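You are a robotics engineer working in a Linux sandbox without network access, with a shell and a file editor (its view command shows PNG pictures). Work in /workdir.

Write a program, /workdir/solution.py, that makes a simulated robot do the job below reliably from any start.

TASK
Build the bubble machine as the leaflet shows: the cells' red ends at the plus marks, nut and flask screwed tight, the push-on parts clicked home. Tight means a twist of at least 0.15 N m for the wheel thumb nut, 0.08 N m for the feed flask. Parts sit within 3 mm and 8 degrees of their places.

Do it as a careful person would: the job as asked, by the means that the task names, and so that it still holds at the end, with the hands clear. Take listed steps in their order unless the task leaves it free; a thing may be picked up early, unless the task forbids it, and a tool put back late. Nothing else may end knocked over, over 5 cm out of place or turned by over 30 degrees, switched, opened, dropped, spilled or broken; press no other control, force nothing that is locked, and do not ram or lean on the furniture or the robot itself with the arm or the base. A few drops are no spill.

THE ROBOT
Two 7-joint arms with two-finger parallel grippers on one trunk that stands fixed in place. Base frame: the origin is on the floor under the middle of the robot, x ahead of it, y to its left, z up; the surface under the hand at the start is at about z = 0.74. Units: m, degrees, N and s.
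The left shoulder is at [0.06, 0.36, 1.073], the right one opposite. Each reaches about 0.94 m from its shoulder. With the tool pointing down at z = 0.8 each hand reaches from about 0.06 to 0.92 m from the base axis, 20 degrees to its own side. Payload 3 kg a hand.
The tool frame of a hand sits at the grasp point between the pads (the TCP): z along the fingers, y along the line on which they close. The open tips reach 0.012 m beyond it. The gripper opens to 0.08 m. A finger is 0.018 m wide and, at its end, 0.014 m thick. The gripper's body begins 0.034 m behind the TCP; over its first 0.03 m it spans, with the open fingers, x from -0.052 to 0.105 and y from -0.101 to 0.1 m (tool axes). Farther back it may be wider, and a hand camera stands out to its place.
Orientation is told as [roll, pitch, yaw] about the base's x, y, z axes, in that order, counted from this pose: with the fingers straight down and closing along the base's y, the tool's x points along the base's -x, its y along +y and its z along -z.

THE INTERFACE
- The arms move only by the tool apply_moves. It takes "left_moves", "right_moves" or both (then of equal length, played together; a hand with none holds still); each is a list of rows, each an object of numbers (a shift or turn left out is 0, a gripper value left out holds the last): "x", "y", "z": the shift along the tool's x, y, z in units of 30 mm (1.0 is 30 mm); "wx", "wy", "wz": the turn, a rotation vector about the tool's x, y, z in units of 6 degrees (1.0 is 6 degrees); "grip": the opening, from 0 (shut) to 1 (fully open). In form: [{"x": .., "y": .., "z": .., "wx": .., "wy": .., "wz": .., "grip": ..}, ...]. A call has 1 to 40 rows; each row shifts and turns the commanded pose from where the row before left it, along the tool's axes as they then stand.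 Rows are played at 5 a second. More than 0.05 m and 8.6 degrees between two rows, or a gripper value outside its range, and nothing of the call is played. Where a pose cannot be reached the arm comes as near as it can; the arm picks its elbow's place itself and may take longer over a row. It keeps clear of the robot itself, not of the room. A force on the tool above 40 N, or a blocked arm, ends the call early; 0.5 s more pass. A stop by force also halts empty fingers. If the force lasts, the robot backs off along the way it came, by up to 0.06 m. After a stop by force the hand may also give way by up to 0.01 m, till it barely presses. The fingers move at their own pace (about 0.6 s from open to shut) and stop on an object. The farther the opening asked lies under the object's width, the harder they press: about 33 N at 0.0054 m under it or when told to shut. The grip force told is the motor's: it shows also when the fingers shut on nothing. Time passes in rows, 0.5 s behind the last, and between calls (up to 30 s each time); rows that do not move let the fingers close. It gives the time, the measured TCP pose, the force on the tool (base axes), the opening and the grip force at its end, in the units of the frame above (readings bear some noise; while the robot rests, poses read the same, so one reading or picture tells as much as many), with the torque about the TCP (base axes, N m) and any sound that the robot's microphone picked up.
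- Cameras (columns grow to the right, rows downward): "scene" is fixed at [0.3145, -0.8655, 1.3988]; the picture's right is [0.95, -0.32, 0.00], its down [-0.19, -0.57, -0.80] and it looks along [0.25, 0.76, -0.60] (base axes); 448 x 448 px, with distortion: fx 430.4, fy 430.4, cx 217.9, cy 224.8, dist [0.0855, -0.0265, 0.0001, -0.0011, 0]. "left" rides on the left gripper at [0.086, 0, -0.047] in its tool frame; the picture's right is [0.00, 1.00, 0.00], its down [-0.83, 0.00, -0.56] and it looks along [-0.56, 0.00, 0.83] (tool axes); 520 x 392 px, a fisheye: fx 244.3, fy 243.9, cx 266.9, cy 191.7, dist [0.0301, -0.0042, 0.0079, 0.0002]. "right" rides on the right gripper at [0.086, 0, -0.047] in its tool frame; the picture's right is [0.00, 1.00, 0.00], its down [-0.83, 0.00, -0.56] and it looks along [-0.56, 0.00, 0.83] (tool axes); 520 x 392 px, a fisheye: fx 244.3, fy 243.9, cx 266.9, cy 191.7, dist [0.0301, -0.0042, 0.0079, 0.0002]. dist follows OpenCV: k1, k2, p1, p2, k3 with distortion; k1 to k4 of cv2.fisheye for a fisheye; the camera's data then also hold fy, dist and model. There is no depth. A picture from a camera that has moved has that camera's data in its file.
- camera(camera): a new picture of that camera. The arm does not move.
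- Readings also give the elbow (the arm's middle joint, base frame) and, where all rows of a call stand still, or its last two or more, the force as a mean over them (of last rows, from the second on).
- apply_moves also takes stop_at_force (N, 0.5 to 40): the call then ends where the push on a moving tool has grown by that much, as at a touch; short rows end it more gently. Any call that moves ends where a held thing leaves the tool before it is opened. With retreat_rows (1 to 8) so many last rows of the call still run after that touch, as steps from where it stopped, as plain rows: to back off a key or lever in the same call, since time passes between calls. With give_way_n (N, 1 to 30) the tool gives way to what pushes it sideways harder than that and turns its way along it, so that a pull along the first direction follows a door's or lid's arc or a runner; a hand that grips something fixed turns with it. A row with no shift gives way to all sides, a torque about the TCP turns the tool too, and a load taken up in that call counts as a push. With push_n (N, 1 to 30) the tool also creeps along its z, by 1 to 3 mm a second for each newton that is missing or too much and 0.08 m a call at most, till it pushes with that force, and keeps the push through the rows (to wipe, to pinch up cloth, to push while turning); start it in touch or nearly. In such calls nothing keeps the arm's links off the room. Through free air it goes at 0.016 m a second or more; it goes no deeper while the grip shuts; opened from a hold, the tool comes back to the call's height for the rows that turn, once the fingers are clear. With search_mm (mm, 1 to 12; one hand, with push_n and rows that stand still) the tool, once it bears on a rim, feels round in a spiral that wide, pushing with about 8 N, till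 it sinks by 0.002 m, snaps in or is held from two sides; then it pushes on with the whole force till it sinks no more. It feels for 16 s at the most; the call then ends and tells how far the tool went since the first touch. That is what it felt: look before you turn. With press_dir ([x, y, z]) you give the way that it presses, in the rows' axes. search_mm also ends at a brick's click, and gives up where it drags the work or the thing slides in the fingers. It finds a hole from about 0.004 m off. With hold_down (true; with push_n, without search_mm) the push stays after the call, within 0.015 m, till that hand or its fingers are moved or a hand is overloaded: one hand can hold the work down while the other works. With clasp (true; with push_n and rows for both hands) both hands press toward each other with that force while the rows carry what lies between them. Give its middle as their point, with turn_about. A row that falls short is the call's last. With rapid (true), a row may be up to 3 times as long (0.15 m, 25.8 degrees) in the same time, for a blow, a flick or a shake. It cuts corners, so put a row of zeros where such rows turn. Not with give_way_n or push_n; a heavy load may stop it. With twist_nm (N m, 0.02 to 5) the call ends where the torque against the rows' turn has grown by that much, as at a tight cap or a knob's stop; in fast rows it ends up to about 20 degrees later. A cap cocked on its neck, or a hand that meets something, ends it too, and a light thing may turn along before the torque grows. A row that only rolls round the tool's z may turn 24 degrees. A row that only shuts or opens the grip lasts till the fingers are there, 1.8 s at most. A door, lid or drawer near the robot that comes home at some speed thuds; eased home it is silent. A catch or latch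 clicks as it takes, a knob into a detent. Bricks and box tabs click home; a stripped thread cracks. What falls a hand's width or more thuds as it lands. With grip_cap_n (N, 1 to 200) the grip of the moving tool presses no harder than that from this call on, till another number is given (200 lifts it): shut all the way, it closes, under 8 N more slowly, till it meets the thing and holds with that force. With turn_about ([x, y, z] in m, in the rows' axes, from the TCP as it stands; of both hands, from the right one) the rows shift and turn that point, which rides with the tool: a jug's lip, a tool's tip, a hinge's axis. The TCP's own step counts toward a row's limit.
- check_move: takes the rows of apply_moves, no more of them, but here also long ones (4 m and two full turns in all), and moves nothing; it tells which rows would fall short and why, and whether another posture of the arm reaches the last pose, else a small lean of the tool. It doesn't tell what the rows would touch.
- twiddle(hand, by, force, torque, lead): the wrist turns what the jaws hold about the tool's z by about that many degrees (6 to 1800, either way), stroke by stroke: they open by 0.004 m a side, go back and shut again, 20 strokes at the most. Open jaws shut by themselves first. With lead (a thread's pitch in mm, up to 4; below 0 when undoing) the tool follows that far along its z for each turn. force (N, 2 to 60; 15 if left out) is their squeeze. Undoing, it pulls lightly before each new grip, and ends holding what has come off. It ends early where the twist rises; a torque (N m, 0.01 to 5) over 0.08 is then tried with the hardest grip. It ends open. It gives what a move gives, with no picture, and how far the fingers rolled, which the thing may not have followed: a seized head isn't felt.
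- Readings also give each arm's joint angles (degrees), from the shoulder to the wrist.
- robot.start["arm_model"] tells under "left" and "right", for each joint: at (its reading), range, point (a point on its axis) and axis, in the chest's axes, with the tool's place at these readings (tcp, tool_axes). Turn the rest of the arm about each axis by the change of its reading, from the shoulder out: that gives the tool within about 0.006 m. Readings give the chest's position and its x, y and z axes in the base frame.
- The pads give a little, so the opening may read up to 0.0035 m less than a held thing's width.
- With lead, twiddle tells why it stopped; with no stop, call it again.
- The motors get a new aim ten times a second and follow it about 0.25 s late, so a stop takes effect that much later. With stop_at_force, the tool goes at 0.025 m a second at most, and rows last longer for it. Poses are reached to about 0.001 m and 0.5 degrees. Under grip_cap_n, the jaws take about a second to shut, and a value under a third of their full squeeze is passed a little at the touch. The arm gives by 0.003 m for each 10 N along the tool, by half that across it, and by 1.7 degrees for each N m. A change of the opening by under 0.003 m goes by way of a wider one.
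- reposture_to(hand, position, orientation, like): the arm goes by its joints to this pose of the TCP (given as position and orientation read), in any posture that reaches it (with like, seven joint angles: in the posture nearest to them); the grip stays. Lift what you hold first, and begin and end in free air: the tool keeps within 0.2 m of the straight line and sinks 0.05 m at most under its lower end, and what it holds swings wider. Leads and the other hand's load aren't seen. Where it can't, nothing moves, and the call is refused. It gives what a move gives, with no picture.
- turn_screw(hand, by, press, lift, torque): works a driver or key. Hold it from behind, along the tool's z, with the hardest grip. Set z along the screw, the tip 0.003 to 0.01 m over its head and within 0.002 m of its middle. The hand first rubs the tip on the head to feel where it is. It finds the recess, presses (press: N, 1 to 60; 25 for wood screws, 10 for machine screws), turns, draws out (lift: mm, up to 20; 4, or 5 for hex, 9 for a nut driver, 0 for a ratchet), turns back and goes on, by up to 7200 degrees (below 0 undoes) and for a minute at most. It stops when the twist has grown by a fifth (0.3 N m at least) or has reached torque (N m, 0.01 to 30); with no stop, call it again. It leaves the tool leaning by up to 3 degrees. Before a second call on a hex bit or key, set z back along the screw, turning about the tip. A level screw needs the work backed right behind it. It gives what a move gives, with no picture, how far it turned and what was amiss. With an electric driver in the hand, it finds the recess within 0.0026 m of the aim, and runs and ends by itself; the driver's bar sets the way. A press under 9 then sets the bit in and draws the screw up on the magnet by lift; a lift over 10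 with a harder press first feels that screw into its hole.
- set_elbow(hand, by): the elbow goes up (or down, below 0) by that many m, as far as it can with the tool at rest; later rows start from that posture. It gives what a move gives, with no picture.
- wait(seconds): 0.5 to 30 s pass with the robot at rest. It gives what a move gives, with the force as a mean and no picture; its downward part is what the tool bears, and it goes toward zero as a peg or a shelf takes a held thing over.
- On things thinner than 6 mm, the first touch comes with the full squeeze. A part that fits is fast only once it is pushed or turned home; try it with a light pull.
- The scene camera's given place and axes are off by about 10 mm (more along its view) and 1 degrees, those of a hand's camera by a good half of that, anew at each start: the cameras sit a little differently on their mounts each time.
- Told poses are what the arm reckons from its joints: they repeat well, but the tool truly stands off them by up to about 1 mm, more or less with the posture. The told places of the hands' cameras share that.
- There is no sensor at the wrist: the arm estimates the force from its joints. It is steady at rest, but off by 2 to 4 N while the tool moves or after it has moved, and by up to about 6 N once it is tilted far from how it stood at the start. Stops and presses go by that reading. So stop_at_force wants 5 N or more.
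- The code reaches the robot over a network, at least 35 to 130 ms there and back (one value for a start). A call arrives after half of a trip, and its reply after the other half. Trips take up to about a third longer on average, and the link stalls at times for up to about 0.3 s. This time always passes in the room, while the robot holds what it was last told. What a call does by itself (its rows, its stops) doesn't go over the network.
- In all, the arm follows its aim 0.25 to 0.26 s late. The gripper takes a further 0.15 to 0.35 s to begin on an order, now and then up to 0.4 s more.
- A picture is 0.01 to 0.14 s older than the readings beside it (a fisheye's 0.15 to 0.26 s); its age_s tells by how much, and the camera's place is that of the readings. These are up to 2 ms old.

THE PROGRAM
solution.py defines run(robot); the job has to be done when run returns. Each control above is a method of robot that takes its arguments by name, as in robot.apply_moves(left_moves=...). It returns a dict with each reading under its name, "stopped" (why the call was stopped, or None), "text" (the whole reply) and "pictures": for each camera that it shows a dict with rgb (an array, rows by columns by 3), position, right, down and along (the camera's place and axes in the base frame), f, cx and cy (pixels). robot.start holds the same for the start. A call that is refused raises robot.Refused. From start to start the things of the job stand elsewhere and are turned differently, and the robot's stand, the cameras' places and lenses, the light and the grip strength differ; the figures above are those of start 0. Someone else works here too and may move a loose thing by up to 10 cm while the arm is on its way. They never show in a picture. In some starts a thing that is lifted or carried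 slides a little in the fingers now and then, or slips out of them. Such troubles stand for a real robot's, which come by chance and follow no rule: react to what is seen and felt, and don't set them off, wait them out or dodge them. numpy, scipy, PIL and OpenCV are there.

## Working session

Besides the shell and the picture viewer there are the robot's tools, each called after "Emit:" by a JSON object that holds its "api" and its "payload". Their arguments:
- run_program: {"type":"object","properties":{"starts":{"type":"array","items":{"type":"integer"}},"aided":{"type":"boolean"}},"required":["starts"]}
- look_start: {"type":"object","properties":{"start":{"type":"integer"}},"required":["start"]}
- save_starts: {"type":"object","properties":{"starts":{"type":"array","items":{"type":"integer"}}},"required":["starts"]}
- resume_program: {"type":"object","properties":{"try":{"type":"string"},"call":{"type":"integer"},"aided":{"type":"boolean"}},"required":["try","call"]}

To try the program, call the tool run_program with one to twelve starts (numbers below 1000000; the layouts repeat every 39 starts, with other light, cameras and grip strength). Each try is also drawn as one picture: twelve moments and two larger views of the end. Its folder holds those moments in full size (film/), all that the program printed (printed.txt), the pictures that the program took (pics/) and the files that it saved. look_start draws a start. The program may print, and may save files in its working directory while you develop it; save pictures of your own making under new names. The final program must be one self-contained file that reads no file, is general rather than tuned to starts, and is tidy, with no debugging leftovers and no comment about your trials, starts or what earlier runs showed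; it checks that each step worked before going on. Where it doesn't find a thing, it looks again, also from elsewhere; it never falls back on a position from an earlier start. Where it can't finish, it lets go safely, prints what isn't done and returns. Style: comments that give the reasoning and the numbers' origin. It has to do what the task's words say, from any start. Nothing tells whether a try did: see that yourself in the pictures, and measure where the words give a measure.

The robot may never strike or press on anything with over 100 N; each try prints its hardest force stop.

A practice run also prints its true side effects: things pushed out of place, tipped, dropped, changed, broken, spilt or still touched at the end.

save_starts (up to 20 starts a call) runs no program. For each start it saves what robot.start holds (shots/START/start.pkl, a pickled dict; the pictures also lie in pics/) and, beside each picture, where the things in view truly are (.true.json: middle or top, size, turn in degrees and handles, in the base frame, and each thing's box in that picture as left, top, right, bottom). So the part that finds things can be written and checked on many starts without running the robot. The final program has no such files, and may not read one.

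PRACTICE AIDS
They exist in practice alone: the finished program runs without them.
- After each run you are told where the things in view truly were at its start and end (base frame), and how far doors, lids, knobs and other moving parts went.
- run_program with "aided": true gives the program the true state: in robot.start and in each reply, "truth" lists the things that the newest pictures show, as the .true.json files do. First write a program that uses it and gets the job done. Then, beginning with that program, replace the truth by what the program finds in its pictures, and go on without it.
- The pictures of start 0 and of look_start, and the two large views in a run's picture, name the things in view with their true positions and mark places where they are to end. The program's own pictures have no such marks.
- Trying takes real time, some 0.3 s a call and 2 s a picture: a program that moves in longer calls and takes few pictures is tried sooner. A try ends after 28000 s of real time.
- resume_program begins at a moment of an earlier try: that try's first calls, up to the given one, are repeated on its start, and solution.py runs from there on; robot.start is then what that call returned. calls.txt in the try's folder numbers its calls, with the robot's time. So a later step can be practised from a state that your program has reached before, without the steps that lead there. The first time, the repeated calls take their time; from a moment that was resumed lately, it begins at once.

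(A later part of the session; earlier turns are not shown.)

```bash
cd /workdir; cat src/65_plan.py; cat dev/drops.py; cat dev/gym.py
```

```text
# ---------------------------------------------------------------- planning

FINGERTIPS = 12.0           # mm beyond the TCP
# The plays, in mm, by which the fingers open wider than a part, best first: to take a part its place is known to a mm
# or two, to leave it exactly.
TAKING, LEAVING = (22, 14, 8), (14, 9, 5)
DETOUR = 10.0               # the cost of setting a part down on the way; the same as that of only 1.2 mm of room


@functools.lru_cache
def hand_boxes(width, opening):
    """The hand in mm as boxes that run back without end: x from and to, |y| from and to, and the foremost z.

    The fingers' boxes cover their way from the opening to the width of what they close on.
    """
    return np.array([(-9, 9, width / 2, opening / 2 + 14.5, FINGERTIPS), (-10, 10, width / 2, opening / 2 + 19, -7),
                     (-11, 11, width / 2, opening / 2 + 27, -13), (-23, 23, 0, 104, -34), (-32, 32, 0, 104, -66),
                     (-53, -23, 0, 17, -44), (23, 70, 0, 8, -62), (68, 105, 0, 17, -47), (-90, 90, 0, 90, -105)], float)


def room(tool, points, width=0.0, opening=FULL_OPENING):
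    """How many mm the hand keeps from the points as it comes in along its own z; below 0 it would hit them."""
    local = carry(inverse(tool), points) / MM
    local = local[(local[:, 2] < FINGERTIPS + 0.5) & (abs(local[:, :2]) < 150).all(axis=1)]
    x, y, z = local[:, :1], abs(local[:, 1:2]), local[:, 2:]
    x0, x1, y0, y1, z1 = hand_boxes(width, opening).T
    out = np.stack([np.maximum(x0 - x, x - x1), np.maximum(np.where(y0 > 0, y0, -99) - y, y - y1), z - z1])
    return float((np.linalg.norm(np.maximum(out, 0), axis=0) + np.minimum(out.max(axis=0), 0)).min(initial=45))


def over_table(tool, opening):
    """How many mm the hand's lowest corner is over the table."""
    x0, x1, _, y, z = hand_boxes(0, opening).T
    up_x, up_y, up_z, height = tool[2]
    return (height - TABLE_Z) / MM + (np.minimum(up_x * x0, up_x * x1) - abs(up_y) * y + up_z * z).min()


@dataclasses.dataclass(eq=False)
class Stop:
    """A pose of the tool where it takes or leaves a part, with the opening there and the loose parts in the way."""

    cost: float
    tool: np.ndarray
    opening: float = 0.0
    room: float = 0.0               # mm
    blockers: tuple = ()


@dataclasses.dataclass(eq=False)
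class Grasp:
    """A way to hold a part, and how the part is set on the table from there."""

    hold: np.ndarray                # the part's pose in the tool's frame
    width: float
    released: np.ndarray = None     # its pose over the origin as it is let go, which may lean,
    rest: np.ndarray = None         # and as it then comes to lie
    cost: float = 0.0


@dataclasses.dataclass(eq=False)
class Errand:
    """A way to carry a part: by which hand, how it is held, from where, and to which seat or place on the table."""

    hand: Hand
    part: Thing
    grasp: Grasp
    take: Stop
    leave: Stop
    number: int = None          # the seat's number in its step; None for the table

    @property
    def end(self):
        return self.leave.tool @ self.grasp.hold

    @property
    def cost(self):
        return self.take.cost + self.leave.cost + DETOUR * (self.number is None)

    @property
    def blockers(self):
        return self.take.blockers + self.leave.blockers


def by_cost(options):
    """The options that will do, cheapest first."""
    return sorted((option for option in options if option.cost < math.inf), key=lambda option: option.cost)


@functools.cache
def repeats(kind):
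    """The turns about its own z that leave a part as it was. A cell's would roll the hand over, so it has none."""
    return np.array([upright(0, 0, 0, yaw) for yaw in range(0, 360, 360 if kind == "cell" else KINDS[kind].repeat or 15)])


def usable(tool):
    """Whether the hand leans by no more than 62 degrees: beyond that the wrist would come down among the things."""
    return tool[2, 2] < -0.47


def pinches(shape, axes, pitches):
    """Where the fingers hold a shape as they close along the y of some axes: (tool's pose in its frame, width, cost).

    They need two faces square to the pads and opposite each other, and must pass nothing wider on their way in.
    """
    half, far = int(shape.radius / MM) + 12, 100
    x, z = np.meshgrid(*[np.arange(-half, half + 1) * MM] * 2)
    # Maps of a mm a cell: how far the shape stands out toward each finger, and its width where it can be held.
    maps, square = [], True
    for way in (axes[:, 1], -axes[:, 1]):
        rays = unit(np.outer(x, axes[:, 0]) + np.outer(z, axes[:, 2]) - far * way)
        depth, _, normal = shape.cast(np.eye(4), shape.middle + far * way, rays)
        maps.append(np.maximum((far - depth) / MM, -99))
        square &= abs(normal @ way) > 0.985
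    maps.append(np.where(square & (sum(maps) < FULL_OPENING - TAKING[-1]), sum(maps), -99))
    maps = np.stack(maps, axis=-1).reshape(*x.shape, 3).astype(np.float32)
    for pitch in pitches:
        turned = cv2.warpAffine(maps, cv2.getRotationMatrix2D((half, half), -pitch, 1), x.shape,
                                flags=cv2.INTER_NEAREST, borderMode=cv2.BORDER_REPLICATE)
        # What lies in the way of fingers that go 2 mm astray; and the palm is 34 mm behind the TCP.
        out = cv2.dilate(turned, np.ones((48, 23)), anchor=(11, 33))
        deepest = np.argmax(turned[..., 0].max(axis=1) > -99) + 32
        for bite in (1, 3, 6, 12):          # by how many mm the hold lies inside the pads' edges
            side = 9 - min(bite + 1, 6)
            widths = cv2.dilate(turned[..., 2], np.ones((21 - bite, 2 * side + 1)), anchor=(side, 8))
            holds = ((widths > 2) & (widths > out[..., 0] + out[..., 1] - 1))[:deepest + 1]
            holds[:, (np.arange(x.shape[1]) - half) % 5 > 0] = False
            for row, column in np.argwhere(holds[1:] & ~holds[:-1]) + (1, 0):
                at = np.array([column - half, (out[row, column, 0] - out[row, column, 1]) / 2, row - half])
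                # Held far from its middle or by something thin, a part may swing round in the fingers.
                width = round(widths[row, column])
                cost = 8 / bite + math.hypot(at[0], at[2] + FINGERTIPS - bite) / 40 + 6 / width
                yield frame(shape.middle, axes @ turn("y", pitch)) @ frame(at * MM), width, cost


def releases(name, across):
    """The ways to let a part go on the table with the fingers closed along one of its axes: (cost, released, rest).

    It may lean about that axis and fall to rest by itself. The share of its toppling angle that is safe grows with
    that angle, since a tall part would swing over to its other side where a flat one just falls flat.
    """
    kind, shape, options = KINDS[name], SHAPES[name], []
    for (rank, (lean, roll)), half in itertools.product(enumerate(kind.rests), (0, 180)):
        rest = resting(name, (lean, roll + half), 0, 0, 0)
        if half and kind.repeat not in (0, 180) or abs(rest[2, :3] @ across) > 0.2:
            continue
        options.append((2 * DETOUR * rank, rest, rest))
        for side in (-1, 1):
            poses = [rest @ nudge(np.r_[0, 0, 0, side * math.radians(angle) * across]) for angle in range(91)]
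            # It falls back for as long as leaning lifts its middle; the first 5 degrees pass over the model's bumps.
            heights = [np.mean(z) - np.min(z) for z in (carry(pose, shape.skin)[:, 2] for pose in poses)]
            topples = 5 + np.argmax(np.diff(heights[5:], append=0) < 0)
            safe = topples ** 2 // 90
            for angle in (*range(safe, 3, -7), *range(safe + 7, topples, 7)):
                released = raised(poses[angle], TABLE_Z - carry(poses[angle], shape.skin)[:, 2].min())
                options.append((2 * DETOUR * rank + 1 + angle / 15 + 5 * DETOUR * (angle > safe), released, rest))
    return sorted(options, key=lambda option: option[0])


@functools.cache
def relay_grasps(name):
    """All the grasps from which a part can be set on the table, each with its best way to do that."""
    grasps, period = [], 360 // len(repeats(name))
    ways = [(turn("z", yaw), 360) for yaw in range(0, period, 15)] + [(turn("x", roll), period) for roll in (90, -90)]
    for axes, pitches in ways:
        options = releases(name, axes[:, 1])
        for tool, width, cost in pinches(SHAPES[name], axes, np.arange(0, pitches, 7.5) if options else ()):
            for more, released, rest in options:
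                if usable(released @ tool) and over_table(released @ tool, width + LEAVING[-1]) > 1:
                    grasps.append(Grasp(inverse(tool), width, released, rest, cost + more))
                    break
    return by_cost(grasps)


class Planner:
    """Finds the ways to carry one part among the other things, in the end to one of its numbered seats."""

    def __init__(self, hands, bench, part, seats=None, foresee=False):
        """With foresee, the machine is taken to be built as far as it will be at the part's turn."""
        self.hands, self.bench, self.part, self.kind = hands, bench, part, KINDS[part.kind]
        self.machine = bench.machine(part.kind)
        self.others = self.survey(bench.things([part]))
        seats = seats or dict(enumerate(ghost.pose for ghost in self.machine if ghost.kind == part.kind))
        # The ways to finish: by which hand, with which grasp, at which Stop and seat. The hand is upright then.
        self.endings, rest = [], resting(part.kind, self.kind.rests[0], 0, 0, 0)
        for hand, yaw, number in itertools.product(hands, self.kind.across, seats):
            tool = frame(np.array(self.kind.grip) * MM, rest[:3, :3].T @ turn("z", yaw) @ HAND_DOWN)
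            grasp = Grasp(inverse(tool), self.kind.width, rest, rest)
            leave = self.best_stop(hand, seats[number], grasp, LEAVING)
            if leave.cost < math.inf:
                self.endings.append((hand, grasp, leave, number))
        if foresee:
            self.others += self.survey(self.machine)

    @staticmethod
    def survey(things):
        return [(thing, thing.middle, carry(thing.pose, thing.shape.skin)) for thing in things]

    def rate(self, hand, tool, width, plays):
        """A pose as a Stop with the best of the plays. Its cost grows as the room shrinks to what things are known to."""
        best = Stop(math.inf, tool)
        if over_table(tool, width + plays[-1]) <= 1 or (strain := hand.strain(tool)) == math.inf:
            return best
        # What has gone wrong once is tried another way, if there is one.
        strain += DETOUR / 2 * sum(off < 8 * MM and turned < 25 for off, turned in
                                   (gap(tool, failure) for failure in self.bench.failures))
        near = [(thing, points) for thing, middle, points in self.others
                if np.linalg.norm(middle - tool[:3, 3]) < 0.2 + thing.shape.radius]
        for rank, play in enumerate(plays):
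            opening = min(width + play, FULL_OPENING)
            if strain + rank < best.cost and over_table(tool, opening) > 1:
                rooms = {thing: room(tool, points, width, opening) for thing, points in near}
                blockers = tuple(thing for thing in rooms if thing.loose and rooms[thing] < 2)
                free = min((rooms[thing] for thing in rooms if thing not in blockers), default=45)
                cost = strain + rank + 12 / free + DETOUR * len(blockers) if free > 0.8 else math.inf
                if cost < best.cost:
                    best = Stop(cost, tool, opening, free, blockers)
        return best

    def tools(self, pose, grasp):
        """The tool's poses for a grasp on the part, with that turned in any way that leaves it the same."""
        return [tool for tool in pose @ repeats(self.part.kind) @ inverse(grasp.hold) if usable(tool)]

    def best_stop(self, hand, pose, grasp, plays):
        stops = by_cost(self.rate(hand, tool, grasp.width, plays) for tool in self.tools(pose, grasp))
        return stops[0] if stops else Stop(math.inf, pose @ inverse(grasp.hold))

    def mountings(self):
        """The errands that take the part straight to a seat."""
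        for hand, grasp, leave, number in self.endings:
            yield Errand(hand, self.part, grasp, self.best_stop(hand, self.part.pose, grasp, TAKING), leave, number)

    def spots(self, hand, count=8):
        """The best (cost, point) to set the part down: with room and table round it, in reach now and at its turn.

        The hand's body passes over what is lower than 44 mm, and needs 115 mm beside what is taller.
        """
        top, radius = self.bench.top, self.part.shape.radius
        cloud = np.concatenate([points for _, _, points in self.others + self.survey(self.machine)])
        tall = cloud[(cloud[:, 2] > TABLE_Z + 0.044) | (self.part.shape.high[2] > 0.051)]
        near, near_tall = (KDTree(points[:, :2]).query(top[:, :2])[0] for points in (cloud, tall))
        out = {one: np.linalg.norm((top - SHOULDERS[one.side])[:, :2], axis=1) for one in self.hands}
        far = np.maximum(out[hand], np.min([out[one] for one, *_ in self.endings or [(hand,)]], axis=0))
        way = np.linalg.norm(top - self.part.middle, axis=1)
        costs = (100 * np.maximum(0, radius + 0.04 - near) + 60 * np.maximum(0, 0.115 - near_tall)
                 + 100 * np.maximum(0, far - 0.75) + 50 * np.maximum(0, 0.12 - self.bench.inside) + 2 * way)
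        costs[(near < radius + 0.012) | (way < 0.05)] = math.inf
        while count and costs.min() < math.inf:
            point, count = top[costs.argmin()], count - 1
            yield costs.min(), point
            costs[np.linalg.norm(top - point, axis=1) < 0.05] = math.inf

    def sequels(self, rest):
        """The ways to take the part up again from a rest over the origin: (cost of what follows, hand, tool's pose)."""
        relays = ((2 * DETOUR + grasp.cost, hand, tool) for grasp in relay_grasps(self.part.kind)
                  for tool in self.tools(rest, grasp) if over_table(tool, grasp.width + TAKING[-1]) > 1
                  for hand in self.hands)
        return [*((leave.cost, hand, tool) for hand, grasp, leave, _ in self.endings for tool in self.tools(rest, grasp)),
                *itertools.islice(relays, 16)]

    def set_down(self, hand, grasp, take):
        """The best errand that sets the part down at a free spot from one grasp."""
        sequels, best = self.sequels(grasp.rest), Stop(math.inf, take.tool)
        least = min([20 * DETOUR, *(more for more, _, _ in sequels)])
        for (cost, (x, y, _)), yaw in itertools.product(self.spots(hand), range(0, 360, 30)):
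            place = upright(x, y, 0, yaw)
            leave = self.rate(hand, place @ grasp.released @ inverse(grasp.hold), grasp.width, LEAVING)
            if not leave.blockers and leave.cost + cost + least < best.cost:
                leave.cost += cost + min([20 * DETOUR, *(more + one.strain(place @ tool) for more, one, tool in sequels)])
                best = min(best, leave, key=lambda stop: stop.cost)
        return Errand(hand, self.part, grasp, take, best)

    def relays(self, count=4):
        """The errands that set the part down elsewhere, from each hand's best few grasps that aren't alike."""
        for hand in self.hands:
            takes = []
            for grasp in relay_grasps(self.part.kind):
                if len(takes) >= count and takes[count - 1][0].cost < grasp.cost + 2:
                    break
                take = self.best_stop(hand, self.part.pose, grasp, TAKING)
                if take.cost < math.inf:
                    take.cost += grasp.cost + (180 - lean_of(take.tool)) / 25
                    alike = [entry for entry in takes if gap(entry[0].tool, take.tool)[1] < 12]
                    if all(take.cost < other.cost for other, _ in alike):
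                        takes = sorted([(take, grasp), *(entry for entry in takes if entry not in alike)],
                                       key=lambda entry: entry[0].cost)
            for take, grasp in takes[:count]:
                yield self.set_down(hand, grasp, take)


def first_free(errands, hands, bench):
    """The cheapest errand with nothing in its way, or one that clears the way for it; None if there is neither."""
    @functools.cache
    def clearings(blocker):
        return by_cost(errand for errand in Planner(hands, bench, blocker).relays() if not errand.blockers)

    for errand in by_cost(errands):
        if all(map(clearings, errand.blockers)):
            return clearings(errand.blockers[0])[0] if errand.blockers else errand
    return None


def next_errand(hands, bench, parts, seats=None):
    """What to do next to get one of some like parts onto one of some seats, or else just elsewhere; or None.

    A part that lies too far out or on its side is first set down elsewhere, and so is one that stands in the way.
    """
    planners = [Planner(hands, bench, part, seats) for part in parts if part.pose is not None]
    errands = by_cost(errand for planner in planners if seats for errand in planner.mountings())
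    if all(errand.take.cost > DETOUR for errand in errands):
        errands += [errand for planner in planners for errand in planner.relays()]
    return first_free(errands, hands, bench)


def in_shadow(hands, bench):
    """The parts that lie so near the machine that no hand could take them at their turn, when it has grown."""
    wheel_row = carry(bench.base.pose, np.array([(x, WHEEL_ROW, 0) for x in (MOTOR_AT, 0, POST_AT)]) * MM)
    return [part for part in bench.things()
            if part.loose and np.linalg.norm(wheel_row - part.middle, axis=1).min() < 0.22
            and not by_cost(Planner(hands, bench, part, foresee=True).mountings())]
DEV.update(drop=0.3,undo=True,salt=1)
def _gym(self):
    bench,rng=self.bench,DEV['rng']
    for part in bench.parts:
        if part.pose is None: self.find(part,False)
    order=[p for p in bench.parts if p.loose and p.pose is not None];rng.shuffle(order)
    weight=dict(wand=.6,cell=.7,hub=.8);order.sort(key=lambda p:-rng.random()*weight.get(p.kind,1))
    for part in order:
        if self.hands[0].readings['clock']>DEV['until']: break
        try: _event(self,part,rng)
        except Trouble as t:
            note('TROUBLE gym',t)
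            for h in self.hands: h.part=None;self.free(h)
        if part.pose is None: part.last_seen=None
    before=bench.base.pose;bench.place(bench.base,shifted(before,np.array([rng.uniform(-.06,.06),rng.uniform(-.07,.07),0]))@upright(0,0,0,rng.uniform(-25,25)))
    self.find_base();note('BASE again',twist_of(inverse(before)@bench.base.pose)/MM)
def _event(self,part,rng):
    bench=self.bench
    for p in bench.parts:
        if p.pose is None and p.last_seen is not None: self.find(p,False)
    if part.pose is None: return
    P=Planner(self.hands,bench,part);hand=self.hands[int(part.middle[1]>0)];opts=[]
    for g in relay_grasps(part.kind):
        if g.cost<12:
            st=P.best_stop(hand,part.pose,g,TAKING)
            if st.cost<5 and not st.blockers: opts.append((180-lean_of(st.tool)+rng.uniform(0,50),g,st))
    if not opts: return note('GYM no take',part.kind)
    _,g,st=max(opts,key=lambda o:o[0]);cloud=KDTree(bench.cloud([part]));spots=[p for c,p in P.spots(hand)];onbase=rng.random()<.25
    sign=np.sign((inverse(st.tool)[:3,2])[0]+1e-6)
    for _ in range(200):
        p=carry(bench.base.pose,np.array([rng.uniform(-.12,.09),rng.uniform(-.06,.06),.02])) if onbase else rng.choice(spots)
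        tool=tool_pose(p,hand.easy_yaw(p)+rng.uniform(-90,90),rng.choice((-1,1))*rng.uniform(35,58))
        if np.sign(inverse(tool)[0,2])==sign: continue
        low=carry(tool@g.hold,part.shape.skin)[:,2].min();tool=raised(tool,p[2]+rng.uniform(.035,.07)-low);tool=shifted(tool,(p-carry(tool@g.hold,part.shape.middle))*(1,1,0))
        if P.rate(hand,tool,g.width,(14,)).cost<4 and cloud.query(carry(tool@g.hold,part.shape.skin))[0].min()>.015: break
    else: return note('GYM no drop',part.kind)
    note('GYM',part.kind,hand.side,180-lean_of(st.tool),g.width,'->',lean_of(tool@g.hold),'base' if onbase else 'table')
    if not self.take(Errand(hand,part,g,st,Stop(0,tool))): return
    self.lift(hand);self.go(hand,tool);hand.part=None;hand.play([hand.aim],g.width+14);part.lose(carry(tool@g.hold,part.shape.middle));self.free(hand)
    for k in range(6):
        if part.pose is None: self.find(part,False)
        if part.pose is None: return note('RESULT',part.kind,'lost')
        dev_dump('gym',state=dev_state(bench),index=bench.parts.index(part),top=(bench.top,bench.inside),failures=list(bench.failures))
        seats=dict(enumerate(t.pose for t in bench.machine(part.kind) if t.kind==part.kind))
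        e=next_errand(self.hands,bench,[part],None if part in bench.strays() else seats)
        if e is None: return note('RESULT',part.kind,'no errand',lean_of(part.pose),part.middle/MM)
        if e.number is not None:
            if k: self.look_at(part.middle,.15)
            t=dev_truth(part.kind,part.middle)
            return note('RESULT',part.kind,'ready',k,'truth',t and t['tilt'],t and (t['centre']-part.middle)/MM)
        self.carry_out(e)
    note('RESULT',part.kind,'gave up')
DEV.update(until=1200,salt=2)
Fitter.build=_gym
```

```bash
cd /workdir; cp -r src dev/src_013; cat dev/ed.py; grep -n -v '# dev' src/*.py | awk -F: '{l=$0; sub(/^[^:]*:[^:]*:/,"",l); if (length(l)>120) print length(l), $1":"$2}'; cat dev/slips.py; cd dev; for b in 009 010 011 013; do python slips.py $b; done 2>&1 | cut -c1-170 | tail -40; which pylint flake8 ruff pycodestyle black
```

```text
def sub(p,a,b,n=1):
    p='/workdir/src/'+p+'.py';s=open(p).read();assert s.count(a)>=1,(p,a);open(p,'w').write(s.replace(a,b) if n==0 else s.replace(a,b,n))
def between(p,a,b,new):
    p='/workdir/src/'+p+'.py';s=open(p).read();i=s.index(a);j=s.index(b,i) if b else len(s);open(p,'w').write(s[:i]+new+s[j:])
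125 src/20_shapes.py:92
122 src/20_shapes.py:115
121 src/35_models.py:40
121 src/35_models.py:99
127 src/50_bench.py:197
121 src/60_hand.py:12
125 src/60_hand.py:92
123 src/60_hand.py:131
122 src/60_hand.py:141
122 src/65_plan.py:92
122 src/65_plan.py:199
122 src/65_plan.py:257
122 src/65_plan.py:268
122 src/70_fitter.py:43
122 src/70_fitter.py:48
124 src/70_fitter.py:55
127 src/70_fitter.py:170
import sys,glob,pickle,numpy as np
def readlog(p):
    out=[]
    with open(p,'rb') as f:
        while True:
            try: out.append(pickle.load(f))
            except Exception: return out
for run in sorted(sum((glob.glob('/workdir/runs/%s*'%a) for a in sys.argv[1:]),[])):
    try: L=readlog(run+'/log.pkl')
    except Exception: continue
    st={};grips=0;R=dict(L[0][2])
    for i,(n,kw,r) in enumerate(L[1:],1):
        prev=dict(R);R.update(r)
        for s in('left','right'):
            if s+'_moves' not in kw: continue
            p=np.array(R[s+'_position']);q=np.array(prev[s+'_position'])
            if 'grip_cap_n' in kw: st[s]=dict(t=R['clock'],p=p,path=0,i=i);grips+=1
            elif s in st:
                st[s]['path']+=np.linalg.norm(p-q)
                if 'left the tool' in r['text'] and '(dev)' not in r['text']:
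                    print(run[-14:],'call',i,'(+%d)'%(i-st[s]['i']),'grip#',grips,'dt %.1f'%(R['clock']-st[s]['t']),'calldt %.1f'%(R['clock']-prev['clock']),'away %.0f'%(1000*np.linalg.norm((p-st[s]['p'])[:2])),'up %.0f'%(1000*(p-st[s]['p'])[2]),'z %.0f'%(p[2]*1000-740),'rows',len(kw[s+'_moves']),r['stopped'][:22],[l for l in r['text'].split('\n') if 'heard' in l])
    print(run[-14:],'grips',grips)
ns/010_start37 grips 50
uns/010_start4 grips 77
uns/010_start9 call 300 (+2) grip# 5 dt 3.7 calldt 2.0 away 85 up 63 z 80 rows 6 stopped in row 6 (righ []
uns/010_start9 call 475 (+2) grip# 10 dt 4.4 calldt 2.8 away 200 up 79 z 94 rows 16 stopped in row 9 (left []
uns/010_start9 call 597 (+3) grip# 13 dt 4.0 calldt 0.8 away 1 up 28 z 44 rows 5 stopped in row 1 (left []
uns/010_start9 grips 35
ns/011_start10 grips 16
ns/011_start12 call 200 (+2) grip# 5 dt 5.9 calldt 4.3 away 161 up 124 z 144 rows 31 stopped in row 14 (rig []
ns/011_start12 call 308 (+6) grip# 9 dt 13.6 calldt 2.3 away 243 up 40 z 65 rows 9 stopped in row 7 (righ []
ns/011_start12 grips 17
ns/011_start13 grips 20
ns/011_start15 grips 19
ns/011_start17 grips 16
ns/011_start19 call 196 (+1) grip# 5 dt 2.3 calldt 2.3 away 0 up 25 z 72 rows 5 stopped in row 5 (left []
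ns/011_start19 grips 18
uns/011_start2 call 469 (+3) grip# 13 dt 8.3 calldt 5.8 away 396 up 29 z 69 rows 26 stopped in row 26 (lef []
uns/011_start2 grips 15
ns/011_start22 grips 15
ns/011_start24 grips 14
ns/011_start27 grips 18
uns/011_start5 grips 20
uns/011_start7 grips 17
ns/013_start42 grips 23
ns/013_start49 grips 22
ns/013_start53 grips 26
ns/013_start55 grips 23
ns/013_start56 call 65 (+2) grip# 1 dt 5.4 calldt 3.8 away 134 up 66 z 79 rows 20 stopped in row 14 (lef []
ns/013_start56 call 429 (+2) grip# 21 dt 5.5 calldt 3.8 away 204 up 45 z 59 rows 28 stopped in row 14 (rig []
ns/013_start56 grips 28
ns/013_start57 grips 24
ns/013_start60 grips 25
ns/013_start61 call 361 (+1) grip# 16 dt 2.3 calldt 2.3 away 0 up 25 z 39 rows 5 stopped in row 5 (righ []
ns/013_start61 call 426 (+2) grip# 19 dt 5.6 calldt 4.0 away 205 up 25 z 40 rows 34 stopped in row 14 (rig []
ns/013_start61 grips 27
ns/013_start68 call 160 (+1) grip# 5 dt 2.3 calldt 2.3 away 1 up 25 z 41 rows 5 stopped in row 5 (righ []
ns/013_start68 call 352 (+2) grip# 15 dt 4.5 calldt 2.9 away 23 up 104 z 122 rows 20 stopped in row 9 (righ []
ns/013_start68 grips 27
ns/013_start69 grips 25
ns/013_start72 grips 24
ns/013_start77 grips 27which: no pylint in (/usr/local/sbin:/usr/local/bin:/usr/sbin:/usr/bin:/sbin:/bin)
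which: no flake8 in (/usr/local/sbin:/usr/local/bin:/usr/sbin:/usr/bin:/sbin:/bin)
which: no ruff in (/usr/local/sbin:/usr/local/bin:/usr/sbin:/usr/bin:/sbin:/bin)
which: no pycodestyle in (/usr/local/sbin:/usr/local/bin:/usr/sbin:/usr/bin:/sbin:/bin)
which: no black in (/usr/local/sbin:/usr/local/bin:/usr/sbin:/usr/bin:/sbin:/bin)
```

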